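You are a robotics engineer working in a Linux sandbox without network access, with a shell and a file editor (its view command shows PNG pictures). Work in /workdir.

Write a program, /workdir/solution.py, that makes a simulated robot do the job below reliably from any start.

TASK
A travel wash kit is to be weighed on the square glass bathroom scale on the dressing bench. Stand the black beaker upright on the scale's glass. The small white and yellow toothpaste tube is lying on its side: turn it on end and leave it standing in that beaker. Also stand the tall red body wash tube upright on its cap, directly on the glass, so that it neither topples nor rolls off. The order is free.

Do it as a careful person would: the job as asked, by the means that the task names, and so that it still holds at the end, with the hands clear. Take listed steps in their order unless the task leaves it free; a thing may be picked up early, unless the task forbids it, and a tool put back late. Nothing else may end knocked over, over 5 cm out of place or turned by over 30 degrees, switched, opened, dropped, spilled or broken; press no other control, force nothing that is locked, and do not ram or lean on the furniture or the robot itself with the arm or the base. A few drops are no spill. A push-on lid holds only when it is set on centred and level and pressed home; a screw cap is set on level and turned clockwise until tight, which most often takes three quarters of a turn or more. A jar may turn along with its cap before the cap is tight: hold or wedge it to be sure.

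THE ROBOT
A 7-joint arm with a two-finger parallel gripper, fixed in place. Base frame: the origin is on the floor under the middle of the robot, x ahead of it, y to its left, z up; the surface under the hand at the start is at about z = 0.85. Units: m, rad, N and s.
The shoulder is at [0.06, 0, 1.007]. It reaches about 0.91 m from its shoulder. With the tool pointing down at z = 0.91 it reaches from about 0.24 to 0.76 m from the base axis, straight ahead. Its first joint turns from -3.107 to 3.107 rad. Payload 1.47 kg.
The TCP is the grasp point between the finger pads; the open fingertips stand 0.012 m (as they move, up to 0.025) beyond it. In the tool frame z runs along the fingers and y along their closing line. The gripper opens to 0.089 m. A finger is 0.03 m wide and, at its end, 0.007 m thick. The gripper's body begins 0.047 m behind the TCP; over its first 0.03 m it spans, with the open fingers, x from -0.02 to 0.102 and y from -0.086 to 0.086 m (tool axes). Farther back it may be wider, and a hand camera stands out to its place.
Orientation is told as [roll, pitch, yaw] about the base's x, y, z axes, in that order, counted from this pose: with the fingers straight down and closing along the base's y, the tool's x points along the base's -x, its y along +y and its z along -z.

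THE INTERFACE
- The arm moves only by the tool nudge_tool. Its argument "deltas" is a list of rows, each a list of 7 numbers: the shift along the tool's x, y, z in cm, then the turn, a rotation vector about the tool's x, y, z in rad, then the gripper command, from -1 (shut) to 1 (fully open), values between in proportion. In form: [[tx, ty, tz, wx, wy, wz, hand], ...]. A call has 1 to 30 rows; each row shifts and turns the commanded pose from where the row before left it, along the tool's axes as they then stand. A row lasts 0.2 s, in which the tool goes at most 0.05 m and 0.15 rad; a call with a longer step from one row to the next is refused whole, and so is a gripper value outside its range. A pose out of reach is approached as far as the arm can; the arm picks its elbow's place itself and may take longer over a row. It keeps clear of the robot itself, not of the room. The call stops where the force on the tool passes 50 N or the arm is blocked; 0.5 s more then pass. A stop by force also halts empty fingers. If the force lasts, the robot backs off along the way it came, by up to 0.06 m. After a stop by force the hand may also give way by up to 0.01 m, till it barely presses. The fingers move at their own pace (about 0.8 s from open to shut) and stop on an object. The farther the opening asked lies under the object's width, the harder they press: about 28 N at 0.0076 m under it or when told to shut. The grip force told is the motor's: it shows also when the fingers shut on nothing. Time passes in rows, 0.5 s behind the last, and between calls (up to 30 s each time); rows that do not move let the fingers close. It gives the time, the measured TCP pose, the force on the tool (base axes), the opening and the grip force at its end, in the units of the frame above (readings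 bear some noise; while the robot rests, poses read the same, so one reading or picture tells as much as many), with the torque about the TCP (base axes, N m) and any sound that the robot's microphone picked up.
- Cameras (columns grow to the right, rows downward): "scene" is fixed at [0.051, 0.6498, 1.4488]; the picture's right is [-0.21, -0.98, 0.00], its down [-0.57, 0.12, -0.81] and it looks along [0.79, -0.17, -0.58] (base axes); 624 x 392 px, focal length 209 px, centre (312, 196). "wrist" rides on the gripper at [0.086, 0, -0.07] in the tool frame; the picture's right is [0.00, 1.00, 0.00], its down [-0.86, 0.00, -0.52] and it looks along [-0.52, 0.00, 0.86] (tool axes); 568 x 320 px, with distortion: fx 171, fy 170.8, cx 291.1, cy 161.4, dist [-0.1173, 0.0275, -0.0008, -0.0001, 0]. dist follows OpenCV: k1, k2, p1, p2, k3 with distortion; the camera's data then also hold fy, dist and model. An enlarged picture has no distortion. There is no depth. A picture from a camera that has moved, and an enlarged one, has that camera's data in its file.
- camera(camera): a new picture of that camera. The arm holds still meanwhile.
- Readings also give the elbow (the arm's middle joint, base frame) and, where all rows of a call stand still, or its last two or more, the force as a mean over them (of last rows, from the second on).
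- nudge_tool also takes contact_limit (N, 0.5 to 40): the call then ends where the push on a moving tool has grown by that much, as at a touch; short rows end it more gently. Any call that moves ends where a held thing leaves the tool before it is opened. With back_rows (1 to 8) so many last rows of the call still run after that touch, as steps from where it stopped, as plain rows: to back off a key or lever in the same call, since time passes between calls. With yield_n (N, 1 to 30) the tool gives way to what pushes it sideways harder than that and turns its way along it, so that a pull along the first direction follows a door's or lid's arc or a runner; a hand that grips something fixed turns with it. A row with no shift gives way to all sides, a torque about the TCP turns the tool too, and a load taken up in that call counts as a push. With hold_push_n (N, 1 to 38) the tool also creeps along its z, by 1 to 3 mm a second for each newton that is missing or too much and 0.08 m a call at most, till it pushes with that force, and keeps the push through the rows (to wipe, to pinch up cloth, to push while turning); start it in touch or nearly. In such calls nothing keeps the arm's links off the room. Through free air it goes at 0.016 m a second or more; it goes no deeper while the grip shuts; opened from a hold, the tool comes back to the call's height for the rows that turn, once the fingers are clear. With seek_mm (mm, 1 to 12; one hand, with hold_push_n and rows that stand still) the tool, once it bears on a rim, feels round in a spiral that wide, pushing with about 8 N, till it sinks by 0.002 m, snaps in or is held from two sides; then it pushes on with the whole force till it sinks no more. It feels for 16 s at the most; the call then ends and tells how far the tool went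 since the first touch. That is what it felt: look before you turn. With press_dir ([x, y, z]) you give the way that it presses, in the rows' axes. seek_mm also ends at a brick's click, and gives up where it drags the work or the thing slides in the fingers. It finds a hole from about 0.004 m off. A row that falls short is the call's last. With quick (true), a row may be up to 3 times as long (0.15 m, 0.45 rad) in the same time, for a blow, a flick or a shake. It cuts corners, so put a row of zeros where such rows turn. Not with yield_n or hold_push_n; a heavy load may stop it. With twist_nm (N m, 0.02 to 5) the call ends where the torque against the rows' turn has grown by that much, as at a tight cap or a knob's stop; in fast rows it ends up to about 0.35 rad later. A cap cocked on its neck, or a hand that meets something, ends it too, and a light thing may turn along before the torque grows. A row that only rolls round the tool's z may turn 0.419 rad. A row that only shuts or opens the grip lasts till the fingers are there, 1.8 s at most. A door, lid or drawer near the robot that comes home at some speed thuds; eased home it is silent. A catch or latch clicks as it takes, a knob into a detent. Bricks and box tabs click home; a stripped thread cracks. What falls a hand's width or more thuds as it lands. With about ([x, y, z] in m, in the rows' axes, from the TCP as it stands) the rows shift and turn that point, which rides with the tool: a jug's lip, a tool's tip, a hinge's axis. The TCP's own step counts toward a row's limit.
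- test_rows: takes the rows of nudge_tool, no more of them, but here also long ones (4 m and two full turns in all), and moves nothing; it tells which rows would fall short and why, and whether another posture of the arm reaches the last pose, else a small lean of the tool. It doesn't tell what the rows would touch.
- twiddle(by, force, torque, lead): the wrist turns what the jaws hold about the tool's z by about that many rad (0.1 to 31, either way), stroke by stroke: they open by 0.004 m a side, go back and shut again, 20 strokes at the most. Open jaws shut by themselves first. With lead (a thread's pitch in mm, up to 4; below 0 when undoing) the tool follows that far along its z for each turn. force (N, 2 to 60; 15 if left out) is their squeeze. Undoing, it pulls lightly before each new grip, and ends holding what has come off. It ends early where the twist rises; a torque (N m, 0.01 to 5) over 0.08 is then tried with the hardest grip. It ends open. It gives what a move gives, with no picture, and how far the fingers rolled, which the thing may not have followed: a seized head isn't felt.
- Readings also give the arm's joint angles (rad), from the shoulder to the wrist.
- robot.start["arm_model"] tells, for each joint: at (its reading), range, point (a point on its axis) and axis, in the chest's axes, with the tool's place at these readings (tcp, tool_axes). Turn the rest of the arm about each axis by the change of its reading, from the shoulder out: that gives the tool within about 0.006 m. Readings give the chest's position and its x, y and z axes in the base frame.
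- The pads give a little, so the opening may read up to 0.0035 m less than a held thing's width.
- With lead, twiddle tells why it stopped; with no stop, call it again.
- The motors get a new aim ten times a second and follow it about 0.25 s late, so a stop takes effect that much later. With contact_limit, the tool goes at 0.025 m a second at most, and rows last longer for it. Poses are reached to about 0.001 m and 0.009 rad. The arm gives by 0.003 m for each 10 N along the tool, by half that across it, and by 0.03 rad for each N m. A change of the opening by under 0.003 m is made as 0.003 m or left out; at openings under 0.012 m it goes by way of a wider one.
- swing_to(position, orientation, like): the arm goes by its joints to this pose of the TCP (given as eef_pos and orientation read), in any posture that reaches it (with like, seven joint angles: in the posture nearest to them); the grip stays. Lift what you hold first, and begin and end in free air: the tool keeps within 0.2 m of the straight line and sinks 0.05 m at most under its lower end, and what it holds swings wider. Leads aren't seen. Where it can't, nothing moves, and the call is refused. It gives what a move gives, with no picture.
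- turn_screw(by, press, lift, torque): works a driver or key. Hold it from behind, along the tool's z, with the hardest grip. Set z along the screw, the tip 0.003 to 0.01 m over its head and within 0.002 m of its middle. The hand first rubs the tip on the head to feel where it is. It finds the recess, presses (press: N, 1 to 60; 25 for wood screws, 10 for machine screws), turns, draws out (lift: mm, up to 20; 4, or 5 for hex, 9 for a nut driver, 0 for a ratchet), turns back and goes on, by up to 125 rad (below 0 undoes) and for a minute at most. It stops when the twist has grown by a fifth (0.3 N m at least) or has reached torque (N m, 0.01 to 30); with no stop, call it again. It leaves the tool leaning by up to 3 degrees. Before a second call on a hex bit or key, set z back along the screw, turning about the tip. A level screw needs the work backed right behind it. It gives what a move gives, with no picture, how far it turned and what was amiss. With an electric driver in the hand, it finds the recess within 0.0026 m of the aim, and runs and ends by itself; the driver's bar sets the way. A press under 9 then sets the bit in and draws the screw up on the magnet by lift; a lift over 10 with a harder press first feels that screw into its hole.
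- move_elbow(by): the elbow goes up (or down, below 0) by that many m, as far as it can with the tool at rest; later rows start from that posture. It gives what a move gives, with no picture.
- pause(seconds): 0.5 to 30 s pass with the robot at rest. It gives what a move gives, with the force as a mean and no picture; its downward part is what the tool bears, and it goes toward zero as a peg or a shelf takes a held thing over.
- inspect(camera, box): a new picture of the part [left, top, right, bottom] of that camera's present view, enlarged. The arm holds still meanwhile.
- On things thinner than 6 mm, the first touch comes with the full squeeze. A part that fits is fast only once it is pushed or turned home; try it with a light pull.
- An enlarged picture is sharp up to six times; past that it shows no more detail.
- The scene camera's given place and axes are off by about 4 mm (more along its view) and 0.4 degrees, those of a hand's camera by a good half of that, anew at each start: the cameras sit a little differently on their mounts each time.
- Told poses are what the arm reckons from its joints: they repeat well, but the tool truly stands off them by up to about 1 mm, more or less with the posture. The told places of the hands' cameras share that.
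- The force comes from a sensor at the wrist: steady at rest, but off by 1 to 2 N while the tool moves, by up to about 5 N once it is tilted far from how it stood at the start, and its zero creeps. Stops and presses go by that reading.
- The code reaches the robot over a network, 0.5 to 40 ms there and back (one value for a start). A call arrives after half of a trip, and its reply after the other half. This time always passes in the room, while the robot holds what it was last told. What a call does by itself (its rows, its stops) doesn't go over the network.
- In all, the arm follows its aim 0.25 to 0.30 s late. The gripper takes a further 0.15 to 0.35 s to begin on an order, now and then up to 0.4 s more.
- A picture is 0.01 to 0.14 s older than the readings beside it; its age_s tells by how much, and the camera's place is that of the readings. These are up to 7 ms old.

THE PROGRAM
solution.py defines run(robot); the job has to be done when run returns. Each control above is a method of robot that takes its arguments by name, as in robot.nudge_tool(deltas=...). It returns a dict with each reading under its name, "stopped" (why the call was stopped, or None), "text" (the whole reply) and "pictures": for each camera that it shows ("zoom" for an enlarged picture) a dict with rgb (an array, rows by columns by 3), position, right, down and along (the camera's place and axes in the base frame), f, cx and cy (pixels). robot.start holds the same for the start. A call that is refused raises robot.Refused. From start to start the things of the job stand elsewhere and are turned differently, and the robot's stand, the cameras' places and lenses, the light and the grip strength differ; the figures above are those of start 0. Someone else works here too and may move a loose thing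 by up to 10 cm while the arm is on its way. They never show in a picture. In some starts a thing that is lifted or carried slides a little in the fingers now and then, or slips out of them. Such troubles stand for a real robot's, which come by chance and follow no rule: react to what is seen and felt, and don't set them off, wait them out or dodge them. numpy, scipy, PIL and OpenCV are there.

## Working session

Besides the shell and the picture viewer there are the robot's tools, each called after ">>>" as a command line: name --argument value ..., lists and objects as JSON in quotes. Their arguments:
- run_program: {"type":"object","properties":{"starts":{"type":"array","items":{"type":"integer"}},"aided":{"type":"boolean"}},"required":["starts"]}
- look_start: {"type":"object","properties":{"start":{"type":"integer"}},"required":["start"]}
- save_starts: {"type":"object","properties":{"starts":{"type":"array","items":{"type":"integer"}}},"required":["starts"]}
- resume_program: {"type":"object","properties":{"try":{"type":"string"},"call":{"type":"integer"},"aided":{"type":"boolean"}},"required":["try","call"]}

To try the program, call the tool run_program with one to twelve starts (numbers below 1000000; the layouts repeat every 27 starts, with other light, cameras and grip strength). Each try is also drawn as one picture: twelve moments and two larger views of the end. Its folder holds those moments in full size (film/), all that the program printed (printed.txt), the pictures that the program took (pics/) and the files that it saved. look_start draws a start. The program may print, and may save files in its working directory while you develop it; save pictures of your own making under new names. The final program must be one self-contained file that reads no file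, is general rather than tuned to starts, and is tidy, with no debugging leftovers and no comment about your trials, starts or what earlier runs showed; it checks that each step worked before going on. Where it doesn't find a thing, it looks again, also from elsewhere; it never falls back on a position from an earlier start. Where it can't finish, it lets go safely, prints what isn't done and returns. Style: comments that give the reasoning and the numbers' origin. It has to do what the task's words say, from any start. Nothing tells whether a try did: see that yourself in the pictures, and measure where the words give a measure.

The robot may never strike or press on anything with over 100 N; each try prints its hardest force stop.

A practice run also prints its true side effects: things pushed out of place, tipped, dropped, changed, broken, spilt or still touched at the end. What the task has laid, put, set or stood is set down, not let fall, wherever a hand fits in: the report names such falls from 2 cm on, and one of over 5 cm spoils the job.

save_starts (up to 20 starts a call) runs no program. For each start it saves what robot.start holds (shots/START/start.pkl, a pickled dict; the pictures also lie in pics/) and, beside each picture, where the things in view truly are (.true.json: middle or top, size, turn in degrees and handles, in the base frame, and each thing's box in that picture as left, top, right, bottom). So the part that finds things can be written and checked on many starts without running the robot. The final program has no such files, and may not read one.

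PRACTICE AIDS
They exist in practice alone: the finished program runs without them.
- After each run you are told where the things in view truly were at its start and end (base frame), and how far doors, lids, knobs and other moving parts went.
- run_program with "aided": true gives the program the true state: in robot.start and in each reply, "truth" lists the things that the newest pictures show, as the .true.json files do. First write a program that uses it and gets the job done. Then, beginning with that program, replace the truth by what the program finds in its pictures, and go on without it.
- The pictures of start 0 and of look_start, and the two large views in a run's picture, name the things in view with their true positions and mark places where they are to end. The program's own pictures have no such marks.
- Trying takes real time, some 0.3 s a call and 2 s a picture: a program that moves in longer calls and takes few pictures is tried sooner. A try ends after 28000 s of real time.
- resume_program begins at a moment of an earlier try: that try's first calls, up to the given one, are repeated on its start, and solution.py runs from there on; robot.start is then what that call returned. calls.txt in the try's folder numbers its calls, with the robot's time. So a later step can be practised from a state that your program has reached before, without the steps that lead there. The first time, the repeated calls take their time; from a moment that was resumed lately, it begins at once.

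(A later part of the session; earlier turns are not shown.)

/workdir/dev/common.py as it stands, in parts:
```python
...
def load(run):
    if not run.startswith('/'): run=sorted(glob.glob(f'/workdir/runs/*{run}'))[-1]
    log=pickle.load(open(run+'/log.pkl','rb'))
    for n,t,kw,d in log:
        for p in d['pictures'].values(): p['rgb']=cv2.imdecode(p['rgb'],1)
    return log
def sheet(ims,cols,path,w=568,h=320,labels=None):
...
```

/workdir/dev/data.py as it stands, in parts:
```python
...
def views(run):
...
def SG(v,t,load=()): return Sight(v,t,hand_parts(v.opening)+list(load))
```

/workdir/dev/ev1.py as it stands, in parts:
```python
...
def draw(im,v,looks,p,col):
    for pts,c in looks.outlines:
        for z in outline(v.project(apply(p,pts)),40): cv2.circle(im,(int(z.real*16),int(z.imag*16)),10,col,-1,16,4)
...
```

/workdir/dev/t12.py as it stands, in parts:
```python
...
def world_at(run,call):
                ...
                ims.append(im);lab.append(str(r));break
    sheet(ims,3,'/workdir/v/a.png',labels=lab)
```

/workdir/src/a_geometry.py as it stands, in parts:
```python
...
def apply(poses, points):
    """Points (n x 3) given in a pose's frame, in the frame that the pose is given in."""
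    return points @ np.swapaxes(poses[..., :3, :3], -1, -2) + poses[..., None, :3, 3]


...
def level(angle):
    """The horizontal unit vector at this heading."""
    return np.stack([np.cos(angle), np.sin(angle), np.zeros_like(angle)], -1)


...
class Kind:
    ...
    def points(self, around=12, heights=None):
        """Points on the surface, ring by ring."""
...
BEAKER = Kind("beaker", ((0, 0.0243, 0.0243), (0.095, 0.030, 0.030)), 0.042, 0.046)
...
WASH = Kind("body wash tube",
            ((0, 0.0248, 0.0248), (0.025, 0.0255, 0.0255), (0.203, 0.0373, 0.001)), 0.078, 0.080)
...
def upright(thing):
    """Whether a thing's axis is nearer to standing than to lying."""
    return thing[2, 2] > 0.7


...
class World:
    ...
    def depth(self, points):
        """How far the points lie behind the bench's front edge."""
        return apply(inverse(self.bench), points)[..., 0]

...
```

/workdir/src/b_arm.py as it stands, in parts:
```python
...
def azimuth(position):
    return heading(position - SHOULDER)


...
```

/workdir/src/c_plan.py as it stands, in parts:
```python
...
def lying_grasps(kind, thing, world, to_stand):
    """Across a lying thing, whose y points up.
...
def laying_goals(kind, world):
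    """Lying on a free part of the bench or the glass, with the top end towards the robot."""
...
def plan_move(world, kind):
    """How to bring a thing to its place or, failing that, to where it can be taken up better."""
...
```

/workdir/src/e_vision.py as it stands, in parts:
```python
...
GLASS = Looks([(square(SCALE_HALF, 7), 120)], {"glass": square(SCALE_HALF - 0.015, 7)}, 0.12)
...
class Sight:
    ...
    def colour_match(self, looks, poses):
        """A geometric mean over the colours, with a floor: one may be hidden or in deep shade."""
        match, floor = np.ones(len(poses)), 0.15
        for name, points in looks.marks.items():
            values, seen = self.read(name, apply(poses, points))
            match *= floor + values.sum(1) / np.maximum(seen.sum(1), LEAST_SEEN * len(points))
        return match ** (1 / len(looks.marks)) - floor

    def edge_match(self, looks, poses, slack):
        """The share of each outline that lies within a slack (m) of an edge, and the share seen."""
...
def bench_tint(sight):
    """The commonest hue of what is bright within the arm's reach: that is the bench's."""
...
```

>>> run_program --starts '[0,18,1,5,6,14]' --aided true

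```text
start 0: the program ran to its end; ended at 366 s after 253 calls; force stops 0; side effects: none; picture: runs/011_start0/film.png
truly, at the start (base frame, m): beaker middle [0.622, -0.038, 0.898], turned -165.0 degrees; bathroom scale middle [0.456, 0.173, 0.862], turned -135.0 degrees; toothpaste tube middle [0.809, -0.131, 0.864], turned -26.0 degrees; body wash tube middle [0.211, 0.518, 0.952], turned 62.0 degrees
truly, at the end (base frame, m): beaker middle [0.555, 0.179, 0.923], turned -102.0 degrees; bathroom scale middle [0.456, 0.173, 0.862], turned -135.0 degrees; toothpaste tube middle [0.557, 0.183, 0.947], turned -179.0 degrees; body wash tube middle [0.434, 0.191, 0.977], turned 15.0 degrees; body wash flip cap middle [0.434, 0.191, 0.878], turned to -0.0 degrees (shut 0.0, open 130.0)
truly, parts that move: toothpaste flip cap turns from 0 (shut) to 130 (open) degrees: 0 at the start, 0 to 0 on the way, -0 at the end; make-up mirror button slides from 0 (shut) to 3 (open) mm: -0 at the start, -0 to -0 on the way, -0 at the end; steriliser start button slides from 0 (shut) to 3 (open) mm: -0 at the start, -0 to -0 on the way, -0 at the end; body wash flip cap turns from 0 (shut) to 130 (open) degrees: -0 at the start, -0 to -0 on the way, -0 at the end; make-up mirror glass turns from 0 (shut) to 40 (open) degrees: 0 at the start, 0 to 0 on the way, 0 at the end; ultrasonic cleaner start button slides from 0 (shut) to 3 (open) mm: -0 at the start, -0 to -0 on the way, -0 at the end; roller heater switch turns from -10 (shut) to 10 (open) degrees: -10 at the start, -10 to -10 on the way, -10 at the end; steriliser lid turns from 0 (shut) to 98 (open) degrees: -0 at the start, -0 to -0 on the way, -0 at the end
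filled test
filled True
The toothpaste tube is not as expected; looking again.
The toothpaste tube is not as expected; looking again.
Setback: could not get the fingers round the toothpaste tube.
The toothpaste tube is not as expected; looking again.
Setback: could not get the fingers round the toothpaste tube.
The toothpaste tube is not as expected; looking again.
Setback: could not get the fingers round the toothpaste tube.
Setback: the place for the beaker is not as it was.
The beaker is not as expected; looking again.
Done: the beaker stands on the scale's glass.
Done: the toothpaste tube stands in the beaker on the scale.
Done: the body wash tube stands on the scale's glass.
real 665s

start 18: the program ran to its end; ended at 321 s after 234 calls; force stops 0; side effects: none; picture: runs/011_start18/film.png
truly, at the start (base frame, m): beaker middle [0.54, -0.012, 0.898], turned -146.0 degrees; bathroom scale middle [0.424, 0.219, 0.862], turned -41.0 degrees; toothpaste tube middle [0.799, -0.164, 0.864], turned -10.0 degrees; body wash tube middle [0.264, 0.357, 0.952], turned -100.0 degrees; soaking beaker middle [0.41, 0.587, 0.893], turned -135.0 degrees; cleaning tablet middle [0.315, 0.59, 0.853], turned -135.0 degrees; bangle middle [0.465, 0.504, 0.86], turned -135.0 degrees; brooch middle [0.499, 0.439, 0.858], turned -135.0 degrees; cleaning tablet middle [0.298, 0.619, 0.853], turned -135.0 degrees
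truly, at the end (base frame, m): beaker middle [0.481, 0.173, 0.923], turned -121.0 degrees; bathroom scale middle [0.424, 0.219, 0.862], turned -41.0 degrees; toothpaste tube middle [0.476, 0.175, 0.947], turned -45.0 degrees; body wash tube middle [0.367, 0.268, 0.977], turned -119.0 degrees; toothpaste flip cap middle [0.479, 0.172, 0.882], turned to -0.0 degrees (shut 0.0, open 130.0); body wash flip cap middle [0.367, 0.268, 0.878], turned to -0.0 degrees (shut 0.0, open 130.0)
truly, parts that move: toothpaste flip cap turns from 0 (shut) to 130 (open) degrees: 0 at the start, 0 to 0 on the way, -0 at the end; make-up mirror glass turns from 0 (shut) to 40 (open) degrees: 0 at the start, 0 to 0 on the way, 0 at the end; make-up mirror button slides from 0 (shut) to 3 (open) mm: -0 at the start, -0 to -0 on the way, -0 at the end; body wash flip cap turns from 0 (shut) to 130 (open) degrees: -0 at the start, -0 to -0 on the way, -0 at the end; ultrasonic cleaner start button slides from 0 (shut) to 3 (open) mm: -0 at the start, -0 to -0 on the way, -0 at the end; teeth drawer slides from 0 (shut) to 380 (open) mm: 0 at the start, 0 to 0 on the way, 0 at the end; steriliser start button slides from 0 (shut) to 3 (open) mm: -0 at the start, -0 to -0 on the way, -0 at the end
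filled test
  [17] stopped in row 16: the held thing left the tool; the commanded pose is now the measured on
prep the toothpaste tube has slipped in the fingers
filled True
The toothpaste tube is not as expected; looking again.
The toothpaste tube is not as expected; looking again.
The toothpaste tube is not as expected; looking again.
Setback: could not get the fingers round the toothpaste tube.
The toothpaste tube is not as expected; looking again.
The toothpaste tube is not as expected; looking again.
Setback: could not get the fingers round the toothpaste tube.
The toothpaste tube is not as expected; looking again.
The toothpaste tube is not as expected; looking again.
Setback: could not get the fingers round the toothpaste tube.
Done: the beaker stands on the scale's glass.
Done: the toothpaste tube stands in the beaker on the scale.
Done: the body wash tube stands on the scale's glass.
real 589s

start 1: the program ran to its end; ended at 225 s after 163 calls; force stops 0; side effects: red tube tipped; picture: runs/011_start1/film.png
truly, at the start (base frame, m): beaker middle [0.682, -0.003, 0.898], turned 91.0 degrees; bathroom scale middle [0.491, 0.138, 0.862], turned -135.0 degrees; toothpaste tube middle [0.764, -0.207, 0.864], turned 41.0 degrees; body wash tube middle [0.297, 0.431, 0.952], turned 38.0 degrees
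truly, at the end (base frame, m): beaker middle [0.55, 0.09, 0.923], turned 125.0 degrees; bathroom scale middle [0.491, 0.138, 0.862], turned -135.0 degrees; toothpaste tube middle [0.552, 0.086, 0.947], turned 105.0 degrees; body wash tube middle [0.212, 0.575, 0.867], turned 40.0 degrees
truly, parts that move: body wash flip cap turns from 0 (shut) to 130 (open) degrees: -0 at the start, -0 to -0 on the way, 0 at the end; roller heater switch turns from -10 (shut) to 10 (open) degrees: -10 at the start, -10 to -10 on the way, -10 at the end; wax warmer dial turns from -60 (shut) to 60 (open) degrees: -60 at the start, -60 to -60 on the way, -60 at the end; roller heater lid turns from 0 (shut) to 88 (open) degrees: -0 at the start, -0 to -0 on the way, -0 at the end; ultrasonic cleaner start button slides from 0 (shut) to 3 (open) mm: -0 at the start, -0 to -0 on the way, -0 at the end; toothpaste flip cap turns from 0 (shut) to 130 (open) degrees: 0 at the start, 0 to 0 on the way, -0 at the end; steriliser start button slides from 0 (shut) to 3 (open) mm: -0 at the start, -0 to -0 on the way, -0 at the end; nail lamp tray slides from 0 (shut) to 105 (open) mm: 0 at the start, 0 to 0 on the way, 0 at the end
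topple test
The beaker is not as expected; looking again.
Setback: no clear way to move the body wash tube.
Setback: no clear way to move the body wash tube.
Setback: no clear way to move the body wash tube.
Setback: no clear way to move the body wash tube.
Setback: no clear way to move the body wash tube.
Setback: no clear way to move the body wash tube.
Setback: no clear way to move the body wash tube.
Setback: no clear way to move the body wash tube.
Setback: no clear way to move the body wash tube.
Setback: no clear way to move the body wash tube.
Setback: no clear way to move the body wash tube.
Setback: no clear way to move the body wash tube.
Done: the beaker stands on the scale's glass.
Done: the toothpaste tube stands in the beaker on the scale.
NOT done: the body wash tube does not stand on the scale's glass.
real 446s

start 5: the program ran to its end; ended at 237 s after 145 calls; force stops 0; side effects: none; picture: runs/011_start5/film.png
truly, at the start (base frame, m): beaker middle [0.696, 0.055, 0.898], turned 28.0 degrees; bathroom scale middle [0.456, 0.173, 0.862], turned -135.0 degrees; toothpaste tube middle [0.674, -0.116, 0.864], turned -177.0 degrees; body wash tube middle [0.267, 0.46, 0.952], turned 72.0 degrees
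truly, at the end (base frame, m): beaker middle [0.508, 0.12, 0.923], turned 44.0 degrees; bathroom scale middle [0.456, 0.173, 0.862], turned -135.0 degrees; toothpaste tube middle [0.507, 0.114, 0.947], turned 89.0 degrees; body wash tube middle [0.454, 0.283, 0.977], turned 45.0 degrees; body wash flip cap middle [0.454, 0.283, 0.878], turned to -0.0 degrees (shut 0.0, open 130.0)
truly, parts that move: body wash flip cap turns from 0 (shut) to 130 (open) degrees: -0 at the start, -0 to -0 on the way, -0 at the end; roller heater switch turns from -10 (shut) to 10 (open) degrees: -10 at the start, -10 to -10 on the way, -10 at the end; toothpaste flip cap turns from 0 (shut) to 130 (open) degrees: 0 at the start, 0 to 0 on the way, -0 at the end; make-up mirror button slides from 0 (shut) to 3 (open) mm: -0 at the start, -0 to -0 on the way, -0 at the end; ultrasonic cleaner start button slides from 0 (shut) to 3 (open) mm: -0 at the start, -0 to -0 on the way, -0 at the end; straightener jaw turns from 0 (shut) to 11 (open) degrees: 11 at the start, 11 to 11 on the way, 11 at the end; wax warmer dial turns from -60 (shut) to 60 (open) degrees: -60 at the start, -60 to -60 on the way, -60 at the end
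topple test
Done: the beaker stands on the scale's glass.
Done: the toothpaste tube stands in the beaker on the scale.
Done: the body wash tube stands on the scale's glass.
real 447s

start 6: the program ran to its end; ended at 350 s after 209 calls; force stops 0; side effects: none; picture: runs/011_start6/film.png
truly, at the start (base frame, m): beaker middle [0.478, -0.391, 0.898], turned 66.0 degrees; bathroom scale middle [0.395, -0.2, 0.862], turned 180.0 degrees; toothpaste tube middle [0.422, -0.543, 0.864], turned 149.0 degrees; body wash tube middle [0.442, 0.152, 0.952], turned -134.0 degrees; brooch middle [0.563, -0.092, 0.858], turned 180.0 degrees; signet ring middle [0.605, -0.095, 0.858], turned 180.0 degrees; trinket dish middle [0.585, -0.05, 0.857], turned -90.0 degrees; bangle middle [0.585, -0.022, 0.86], turned 180.0 degrees; comb middle [0.57, -0.265, 0.852], turned -92.0 degrees
truly, at the end (base frame, m): beaker middle [0.394, -0.277, 0.923], turned 66.0 degrees; bathroom scale middle [0.395, -0.2, 0.862], turned 180.0 degrees; toothpaste tube middle [0.391, -0.282, 0.947], turned 45.0 degrees; body wash tube middle [0.469, -0.183, 0.977], turned 165.0 degrees
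truly, parts that move: body wash flip cap turns from 0 (shut) to 130 (open) degrees: -0 at the start, -0 to -0 on the way, -0 at the end; ultrasonic cleaner start button slides from 0 (shut) to 3 (open) mm: -0 at the start, -0 to -0 on the way, -0 at the end; roller heater switch turns from -10 (shut) to 10 (open) degrees: -10 at the start, -10 to -10 on the way, -10 at the end; toothpaste flip cap turns from 0 (shut) to 130 (open) degrees: 0 at the start, 0 to 0 on the way, -0 at the end; steriliser start button slides from 0 (shut) to 3 (open) mm: -0 at the start, -0 to -0 on the way, -0 at the end; steriliser lid turns from 0 (shut) to 98 (open) degrees: -0 at the start, -0 to -0 on the way, -0 at the end; ultrasonic cleaner lid turns from 0 (shut) to 95 (open) degrees: -0 at the start, -0 to -0 on the way, -0 at the end
topple test
The toothpaste tube is not as expected; looking again.
The toothpaste tube is not as expected; looking again.
  [97] stopped in row 9: the held thing left the tool; the commanded pose is now the measured one
Setback: the toothpaste tube has slipped in the fingers.
Setback: no clear way to move the body wash tube.
Setback: no clear way to move the body wash tube.
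Setback: no clear way to move the body wash tube.
Done: the beaker stands on the scale's glass.
Done: the toothpaste tube stands in the beaker on the scale.
Done: the body wash tube stands on the scale's glass.
real 688s

start 14: the program ran to its end; ended at 282 s after 205 calls; force stops 0; side effects: red tube tipped; hot roller was pushed out of place; picture: runs/011_start14/film.png
truly, at the start (base frame, m): beaker middle [0.796, -0.119, 0.898], turned -149.0 degrees; bathroom scale middle [0.407, 0.17, 0.862], turned -136.0 degrees; toothpaste tube middle [0.718, 0.015, 0.864], turned 105.0 degrees; body wash tube middle [0.216, 0.525, 0.952], turned -16.0 degrees
truly, at the end (base frame, m): beaker middle [0.459, 0.118, 0.923], turned -27.0 degrees; bathroom scale middle [0.407, 0.17, 0.862], turned -136.0 degrees; toothpaste tube middle [0.458, 0.124, 0.947], turned -74.0 degrees; body wash tube middle [0.261, 0.66, 0.867], turned -21.0 degrees; brooch middle [0.499, 0.368, 0.858], turned -135.0 degrees
truly, parts that move: body wash flip cap turns from 0 (shut) to 130 (open) degrees: -0 at the start, -0 to -0 on the way, 0 at the end; roller heater switch turns from -10 (shut) to 10 (open) degrees: -10 at the start, -10 to -10 on the way, -10 at the end; roller heater lid turns from 0 (shut) to 88 (open) degrees: -0 at the start, -0 to -0 on the way, -0 at the end; wax warmer dial turns from -60 (shut) to 60 (open) degrees: -60 at the start, -60 to -60 on the way, -60 at the end; ultrasonic cleaner start button slides from 0 (shut) to 3 (open) mm: -0 at the start, -0 to -0 on the way, -0 at the end; ultrasonic cleaner lid turns from 0 (shut) to 95 (open) degrees: -0 at the start, -0 to -0 on the way, -0 at the end; toothpaste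 flip cap turns from 0 (shut) to 130 (open) degrees: 0 at the start, 0 to 0 on the way, -0 at the end; steriliser start button slides from 0 (shut) to 3 (open) mm: -0 at the start, -0 to -0 on the way, -0 at the end
topple test
  [13] out of reach, approached as far as the arm can: row 11 (row 11: the arm is stretched; shor
Setback: no clear way to move the body wash tube.
Setback: no clear way to move the body wash tube.
Setback: no clear way to move the body wash tube.
Setback: no clear way to move the body wash tube.
Setback: no clear way to move the body wash tube.
Setback: no clear way to move the body wash tube.
Setback: no clear way to move the body wash tube.
Setback: no clear way to move the body wash tube.
Setback: no clear way to move the body wash tube.
Setback: no clear way to move the body wash tube.
Setback: no clear way to move the body wash tube.
Setback: no clear way to move the body wash tube.
Done: the beaker stands on the scale's glass.
Done: the toothpaste tube stands in the beaker on the scale.
NOT done: the body wash tube does not stand on the scale's glass.
real 565s
```

```bash
cd /workdir/dev && python notes.py 011_start0 95 215 | grep -v "fit find\|fit search\|swing_to\|inspect\|camera\|search ->\|find beaker\|find body\|in_hand.*->\|op 0.08[89]" | cut -c1-140 | head -90
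```

```text
      fit in_beaker [ 0.623 -0.04   0.855] up e0.66 c0.18 s1.00 err [ 1. -2.  4.]
     in_beaker -> None
     find toothpaste tube -> None
      fit in_beaker [ 0.62  -0.038  0.855] up e0.77 c0.59 s1.00 err [-2. -0.  4.]
     in_beaker -> [ 0.62  -0.038  0.855]
104 nudge_tool t139 [0.473 0.179 1.27 ] op 0.0568 F [0.2 0.4 0. ] 
      fit recheck body wash tube [0.214 0.522 0.85 ] up e0.64 c0.51 s1.00 err [ 3.  4. -0.]
      fit recheck body wash tube [0.213 0.522 0.85 ] up e0.64 c0.51 s1.00 err [ 2.  4. -0.]
     recheck body wash tube -> [0.214 0.522 0.85 ]
108 nudge_tool t143 [0.214 0.522 1.103] op 0.0564 F [0.6 0.5 0.3] 
109 nudge_tool t147 [0.214 0.522 1.023] op 0.0564 F [0.1 0.5 0.1] 
      fit recheck body wash tube [0.213 0.522 0.85 ] up e0.61 c0.63 s0.75 err [ 2.  4. -0.]
      fit recheck body wash tube [0.215 0.524 0.85 ] up e0.61 c0.62 s0.75 err [ 4.  6. -0.]
     recheck body wash tube -> [0.213 0.522 0.85 ]
111 nudge_tool t149 [0.214 0.522 1.023] op 0.0189 F [0.3 0.7 0.3] 
112 nudge_tool t152 [0.215 0.522 1.071] op 0.0189 F [ 0.1  0.6 -2.1] 
      fit in_hand body wash tube [0.214 0.521 0.899] up e0.66 c0.65 s0.61 err [ 2.  3. -1.]
114 nudge_tool t158 [0.352 0.316 1.072] op 0.0189 F [ 0.   0.5 -2.4] 
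115 nudge_tool t162 [0.437 0.191 1.072] op 0.0189 F [ 0.3  0.5 -2.1] 
      fit in_hand body wash tube [0.436 0.191 0.899] up e0.64 c0.71 s0.61 err [ 4.  0. -0.]
     scale_unmoved -> True
118 nudge_tool t164 [0.438 0.192 1.072] op 0.0189 F [ 0.3  0.2 -2. ] 
119 nudge_tool t165 [0.438 0.191 1.055] op 0.0189 F [ 0.2  0.3 -2. ] 
120 nudge_tool t167 [0.438 0.191 1.048] op 0.0189 F [ 0.2  0.7 -2.1] stopped in row 10: the force on the tool changed by as much as was aske
121 nudge_tool t169 [0.438 0.191 1.048] op 0.0573 F [0.3 0.7 0. ] 
122 nudge_tool t170 [0.437 0.192 1.123] op 0.0573 F [ 0.2  0.8 -0.2] 
      fit in_beaker [ 0.619 -0.038  0.855] up e0.76 c0.58 s1.00 err [-3. -0.  4.]
     in_beaker -> [ 0.619 -0.038  0.855]
133 nudge_tool t183 [0.299 0.381 1.27 ] op 0.0800 F [0.  0.6 0. ] 
      fit recheck toothpaste tube [ 0.622 -0.041  0.85 ] up e0.87 c0.20 s1.00 err [ 1.  3. -5.]
      fit recheck toothpaste tube [ 0.621 -0.041  0.85 ] up e0.87 c0.20 s1.00 err [ 0.  3. -5.]
     recheck toothpaste tube -> [ 0.622 -0.041  0.85 ]
137 nudge_tool t189 [ 0.613 -0.072  1.045] op 0.0800 F [0.  1.  0.8] 
138 nudge_tool t193 [ 0.621 -0.04   0.972] op 0.0800 F [0.1 0.7 0.1] 
      fit recheck toothpaste tube [ 0.622 -0.041  0.85 ] up e0.77 c0.18 s1.00 err [ 1.  3. -5.]
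      fit recheck toothpaste tube [ 0.622 -0.041  0.85 ] up e0.76 c0.17 s1.00 err [ 1.  3. -5.]
     recheck toothpaste tube -> [ 0.622 -0.041  0.85 ]
140 nudge_tool t194 [ 0.622 -0.04   0.973] op 0.0375 F [0.2 1.  2.5] 
141 nudge_tool t199 [ 0.622 -0.04   1.084] op 0.0375 F [ 0.1  0.8 -0.8] 
      fit in_hand toothpaste tube [ 0.623 -0.04   0.962] up e0.77 c0.06 s0.62 err [ 1.  3. -3.]
143 nudge_tool t205 [0.509 0.227 1.02 ] op 0.0375 F [-0.2  0.7 -0.1] 
      fit in_hand toothpaste tube [0.511 0.228 0.898] up e0.81 c0.27 s0.61 err [-2.  3. -3.]
145 nudge_tool t206 [0.51  0.226 1.021] op 0.0375 F [-0.6  0.8  0. ] 
146 nudge_tool t207 [0.508 0.226 1.004] op 0.0375 F [ 0.2  0.8 -0.4] 
147 nudge_tool t210 [0.509 0.226 0.994] op 0.0375 F [0.1 0.5 0.5] stopped in row 11: the force on the tool changed by as much as was asked; 
148 nudge_tool t211 [0.509 0.226 0.994] op 0.0800 F [ 0.5  0.4 -0.2] 
149 nudge_tool t213 [0.531 0.204 1.063] op 0.0800 F [ 0.   0.5 -0.1] 
      fit in_beaker [ 0.612 -0.038  0.855] up e0.46 c0.01 s1.00 err [-13.   0.   4.]
     in_beaker -> None
     find toothpaste tube -> None
      fit in_beaker [ 0.618 -0.014  0.855] up e0.21 c0.06 s1.00 err [-7. 24.  4.]
     in_beaker -> None
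     find toothpaste tube -> [0.511 0.228 0.875]
      fit recheck beaker [ 0.624 -0.039  0.85 ] up e0.85 c0.95 s1.00 err [-1. -1. -1.]
      fit recheck beaker [ 0.624 -0.039  0.85 ] up e0.85 c0.94 s1.00 err [-1. -1. -1.]
     recheck beaker -> [ 0.624 -0.039  0.85 ]
      fit recheck beaker [ 0.623 -0.039  0.85 ] up e0.70 c0.97 s0.68 err [-2. -1. -1.]
      fit recheck beaker [ 0.623 -0.039  0.85 ] up e0.70 c0.97 s0.68 err [-2. -1. -1.]
     recheck beaker -> [ 0.623 -0.039  0.85 ]
173 nudge_tool t243 [ 0.625 -0.041  0.923] op 0.0596 F [0.  0.4 0.2] 
174 nudge_tool t246 [ 0.625 -0.04   0.973] op 0.0596 F [ 0.   0.3 -0.4] 
      fit in_hand beaker [ 0.624 -0.041  0.9  ] up e0.66 c0.92 s0.33 err [-0. -1.  0.]
176 nudge_tool t252 [0.562 0.174 0.971] op 0.0596 F [ 0.   0.5 -0.3] 
      fit in_hand beaker [0.562 0.174 0.898] up e0.66 c0.94 s0.33 err [-1. -0.  0.]
     scale_unmoved -> False
179 nudge_tool t257 [ 0.626 -0.041  0.972] op 0.0596 F [-0.2  0.3 -0.4] 
180 nudge_tool t260 [ 0.624 -0.041  0.923] op 0.0591 F [0.  0.2 0.2] 
      fit in_beaker [ 0.609 -0.02   0.855] up e0.22 c0.04 s1.00 err [-15.  21.   4.]
     in_beaker -> None
     find toothpaste tube -> [0.511 0.228 0.875]
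      fit recheck beaker [ 0.631 -0.053  0.85 ] up e0.23 c0.94 s1.00 err [-35. -14.  -1.]
      fit recheck beaker [ 0.643 -0.04   0.85 ] up e0.90 c0.86 s1.00 err [-23.  -1.  -1.]
     recheck beaker -> [ 0.643 -0.04   0.85 ]
      fit recheck beaker [ 0.649 -0.03   0.85 ] up e0.13 c0.00 s1.00 err [-74.   7.  -1.]
      fit recheck beaker [ 0.669 -0.054  0.85 ] up e0.24 c0.34 s1.00 err [-54. -17.  -1.]
     recheck beaker -> None
      fit recheck beaker [ 0.722 -0.039  0.85 ] up e0.89 c1.00 s1.00 err [-1. -2. -1.]
      fit recheck beaker [ 0.722 -0.039  0.85 ] up e0.89 c1.00 s1.00 err [-1. -2. -1.]
     recheck beaker -> [ 0.722 -0.039  0.85 ]
      fit recheck beaker [ 0.723 -0.037  0.85 ] up e0.82 c0.95 s0.73 err [-0. -0. -1.]
      fit recheck beaker [ 0.723 -0.037  0.85 ] up e0.82 c0.95 s0.73 err [-0. -0. -1.]
     recheck beaker -> [ 0.723 -0.037  0.85 ]
203 nudge_tool t295 [ 0.722 -0.039  0.926] op 0.0596 F [0.  0.3 0.3] 
204 nudge_tool t298 [ 0.723 -0.039  0.975] op 0.0596 F [-0.4  0.2 -0.2] 
      fit in_hand beaker [ 0.723 -0.039  0.9  ] up e0.64 c0.89 s0.33 err [-1. -0.  0.]
206 nudge_tool t303 [0.553 0.176 0.974] op 0.0596 F [ 0.   0.3 -0.4] 
      fit in_hand beaker [0.554 0.177 0.898] up e0.66 c0.87 s0.35 err [-0. -1. -0.]
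     scale_unmoved -> True
209 nudge_tool t304 [0.556 0.177 0.975] op 0.0596 F [ 0.   0.1 -0.5] 
210 nudge_tool t306 [0.554 0.177 0.958] op 0.0596 F [-0.3  0.5 -0.3] 
```

```bash
cd /workdir/dev && python notes.py 011_start6 | grep "find body wash tube ->\|recheck body.*->" | cut -c1-140; cat > /tmp/a.py <<'EOF'
import sys;sys.path.insert(0,'/workdir/dev')
from data import *
from t12 import world_at
import pickle
for r in('011_start6','011_start1','011_start14'):
    notes=pickle.load(open(glob.glob('/workdir/runs/'+r)[0]+'/notes.pkl','rb'))
    ns=[n[0] for n in notes if n[1]=='find' and 'body' in n[2] and n[3] is not None and not upright(n[3])]
    for n in ns[:9]:
        w=world_at(r,n);t=w.things[WASH]
        g=[lying_grasps(WASH,t,w,s) for s in(True,False)]
        try: p=plan_move(w,WASH);res=p.goals.final
        except Setback: res='X'
        print(r,n,'depth foot/top',w.depth(apply(t,np.array([[0,0,0],[0,0,.203]]))),'outward %.2f'%(t[:3,2]@level(azimuth(t[:3,3]))),[len(x) for x in g],len(laying_goals(WASH,w).poses),res)
EOF
python /tmp/a.py
```

```text
     find body wash tube -> None
     find body wash tube -> [0.443 0.147 0.85 ]
     recheck body wash tube -> [0.445 0.154 0.85 ]
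     recheck body wash tube -> [0.444 0.153 0.85 ]
     find body wash tube -> [0.448 0.114 0.879]
     find body wash tube -> [0.448 0.114 0.879]
     find body wash tube -> [0.448 0.114 0.879]
     find body wash tube -> [0.448 0.114 0.879]
     find body wash tube -> [0.445 0.119 0.879]
     find body wash tube -> [0.45  0.117 0.879]
     find body wash tube -> [0.448 0.115 0.879]
     find body wash tube -> [0.448 0.115 0.879]
     recheck body wash tube -> [0.452 0.114 0.879]
     recheck body wash tube -> [0.448 0.118 0.879]
     find body wash tube -> [ 0.392 -0.607  0.879]
     recheck body wash tube -> [ 0.391 -0.602  0.879]
     recheck body wash tube -> [ 0.391 -0.596  0.879]
     find body wash tube -> [ 0.471 -0.182  0.875]
011_start6 25 depth foot/top [0.207 0.367] outward 0.58 [24, 200] 41 False
011_start6 47 depth foot/top [0.207 0.366] outward 0.58 [24, 200] 39 X
011_start6 89 depth foot/top [0.207 0.367] outward 0.58 [24, 200] 47 False
011_start6 108 depth foot/top [0.207 0.361] outward 0.54 [24, 200] 50 False
011_start6 136 depth foot/top [0.204 0.357] outward 0.52 [24, 200] 67 X
011_start6 142 depth foot/top [0.209 0.368] outward 0.57 [24, 200] 67 X
011_start6 147 depth foot/top [0.207 0.367] outward 0.57 [24, 200] 67 X
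011_start6 152 depth foot/top [0.207 0.362] outward 0.54 [24, 200] 67 False
011_start6 178 depth foot/top [0.157 0.157] outward -0.87 [24, 200] 67 True
011_start1 22 depth foot/top [0.249 0.267] outward 0.45 [24, 200] 40 X
011_start1 49 depth foot/top [0.249 0.267] outward 0.45 [24, 200] 46 X
011_start1 75 depth foot/top [0.249 0.267] outward 0.45 [24, 200] 70 X
011_start1 80 depth foot/top [0.248 0.264] outward 0.44 [24, 200] 69 X
011_start1 87 depth foot/top [0.25  0.268] outward 0.45 [24, 200] 70 X
011_start1 97 depth foot/top [0.25  0.267] outward 0.45 [24, 200] 70 X
011_start1 102 depth foot/top [0.248 0.264] outward 0.44 [24, 200] 69 X
011_start1 109 depth foot/top [0.25  0.269] outward 0.46 [24, 200] 70 X
011_start1 119 depth foot/top [0.249 0.266] outward 0.44 [24, 200] 70 X
011_start14 21 depth foot/top [0.255 0.438] outward 0.99 [24, 200] 32 X
011_start14 45 depth foot/top [0.256 0.439] outward 0.99 [24, 200] 49 X
011_start14 69 depth foot/top [0.256 0.439] outward 0.99 [24, 200] 39 X
011_start14 93 depth foot/top [0.256 0.439] outward 0.99 [24, 200] 65 X
011_start14 98 depth foot/top [0.257 0.44 ] outward 0.99 [24, 200] 65 X
011_start14 105 depth foot/top [0.255 0.438] outward 0.99 [24, 200] 65 X
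011_start14 121 depth foot/top [0.256 0.439] outward 0.99 [24, 200] 65 X
011_start14 126 depth foot/top [0.257 0.439] outward 0.99 [24, 200] 65 X
011_start14 133 depth foot/top [0.254 0.437] outward 0.99 [24, 200] 65 X
```

```bash
cd /workdir/dev && cat > t19.py <<'EOF'
from data import *
R=[]
for run in sorted(glob.glob('/workdir/runs/0'+sys.argv[1]+'*')):
    if run[-2:] in('62','67','73'): continue
    notes=pickle.load(open(run+'/notes.pkl','rb'));log=pickle.load(open(run+'/log.pkl','rb'))
    T={};TT=[]
    for l in log: T=dict(T);T.update(l[3]['truth']);TT.append(T)
    for n,name,tag,r in notes:
        if name=='fit' and tag=='in_beaker' and 'toothpaste tube' in TT[n]:
            p,b=(np.array(TT[n][k]['centre']) for k in('toothpaste tube','beaker'))
            R.append((np.linalg.norm((p-b)[:2])<.025 and p[2]>b[2],run[-11:],n,r[1],r[2],r[3]))
        if name in('scale_unmoved','beaker_unmoved') and not r: print(name,run[-11:],n)
F=[r for r in R if r[0]];E=[r for r in R if not r[0]];print(len(F),len(E))
for r in sorted(F,key=lambda r:r[3]+.6*r[4])[:14]: print('filled',r[1:3],'e%.2f c%.2f s%.2f'%r[3:])
for r in sorted(E,key=lambda r:-r[3]-.6*r[4])[:8]: print('empty',r[1:3],'e%.2f c%.2f s%.2f'%r[3:])
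EOF
python t19.py '[01][7890-1]'; cat > /tmp/a.py <<'EOF'
import sys;sys.path.insert(0,'/workdir/dev')
from data import *
from t12 import world_at
from ev1 import draw
vs=list(views('011_start0'));tint=bench_tint(SG(vs[0],(0,0)));notes=pickle.load(open('/workdir/runs/011_start0/notes.pkl','rb'))
ims=[];lab=[]
for v in vs:
    if v.i in(178,208):
        w=world_at('011_start0',v.i);h=[n[3] for n in notes if n[1]=='in_hand' and n[0]<=v.i][-1]
        s=SG(v,tint,[apply(h,BEAKER.points())]);print(s.edge_match(GLASS,w.scale[None],.005),s.colour_match(GLASS,w.scale[None]))
        im=v.rgb.copy();draw(im,v,GLASS,w.scale,(0,255,0));im[s.free==0]//=2;ims.append(im);lab.append(str(v.i))
    if v.tag=='in_beaker' and 40<v.i<110: ims.append(v.rgb);lab.append(str(v.i)+' '+' '.join('%.2f'%x for n in notes if n[0]==v.i and n[1]=='fit' and n[2]=='in_beaker' for x in n[3][1:3]))
sheet(ims[-9:],3,'/workdir/v/a.png',labels=lab[-9:])
EOF
python /tmp/a.py
```

```text
scale_unmoved 007_start56 41
scale_unmoved 007_start56 85
scale_unmoved /011_start0 178
120 188
filled ('/011_start0', 96) e0.66 c0.18 s1.00
filled ('011_start18', 98) e0.75 c0.11 s1.00
filled ('011_start14', 131) e0.74 c0.19 s1.00
filled ('/011_start0', 76) e0.75 c0.18 s1.00
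filled ('011_start14', 187) e0.75 c0.19 s1.00
filled ('011_start14', 197) e0.79 c0.12 s1.00
filled ('011_start14', 103) e0.75 c0.18 s1.00
filled ('011_start14', 169) e0.79 c0.14 s1.00
filled ('011_start14', 113) e0.79 c0.13 s1.00
filled ('011_start14', 141) e0.80 c0.12 s1.00
filled ('011_start18', 118) e0.78 c0.16 s1.00
filled ('011_start14', 159) e0.75 c0.22 s1.00
filled ('/011_start0', 52) e0.72 c0.28 s1.00
filled ('/011_start0', 81) e0.69 c0.38 s1.00
empty ('/011_start6', 45) e0.57 c0.79 s1.00
empty ('009_start80', 73) e0.56 c0.78 s1.00
empty ('009_start80', 35) e0.58 c0.71 s1.00
empty ('/011_start6', 87) e0.54 c0.74 s1.00
empty ('008_start60', 64) e0.59 c0.65 s1.00
empty ('009_start71', 28) e0.36 c0.96 s1.00
empty ('008_start60', 35) e0.52 c0.69 s1.00
empty ('011_start18', 181) e0.56 c0.56 s1.00
(array([0.954]), array([0.633])) [0.592]
(array([0.564]), array([0.7])) [0.756]
```

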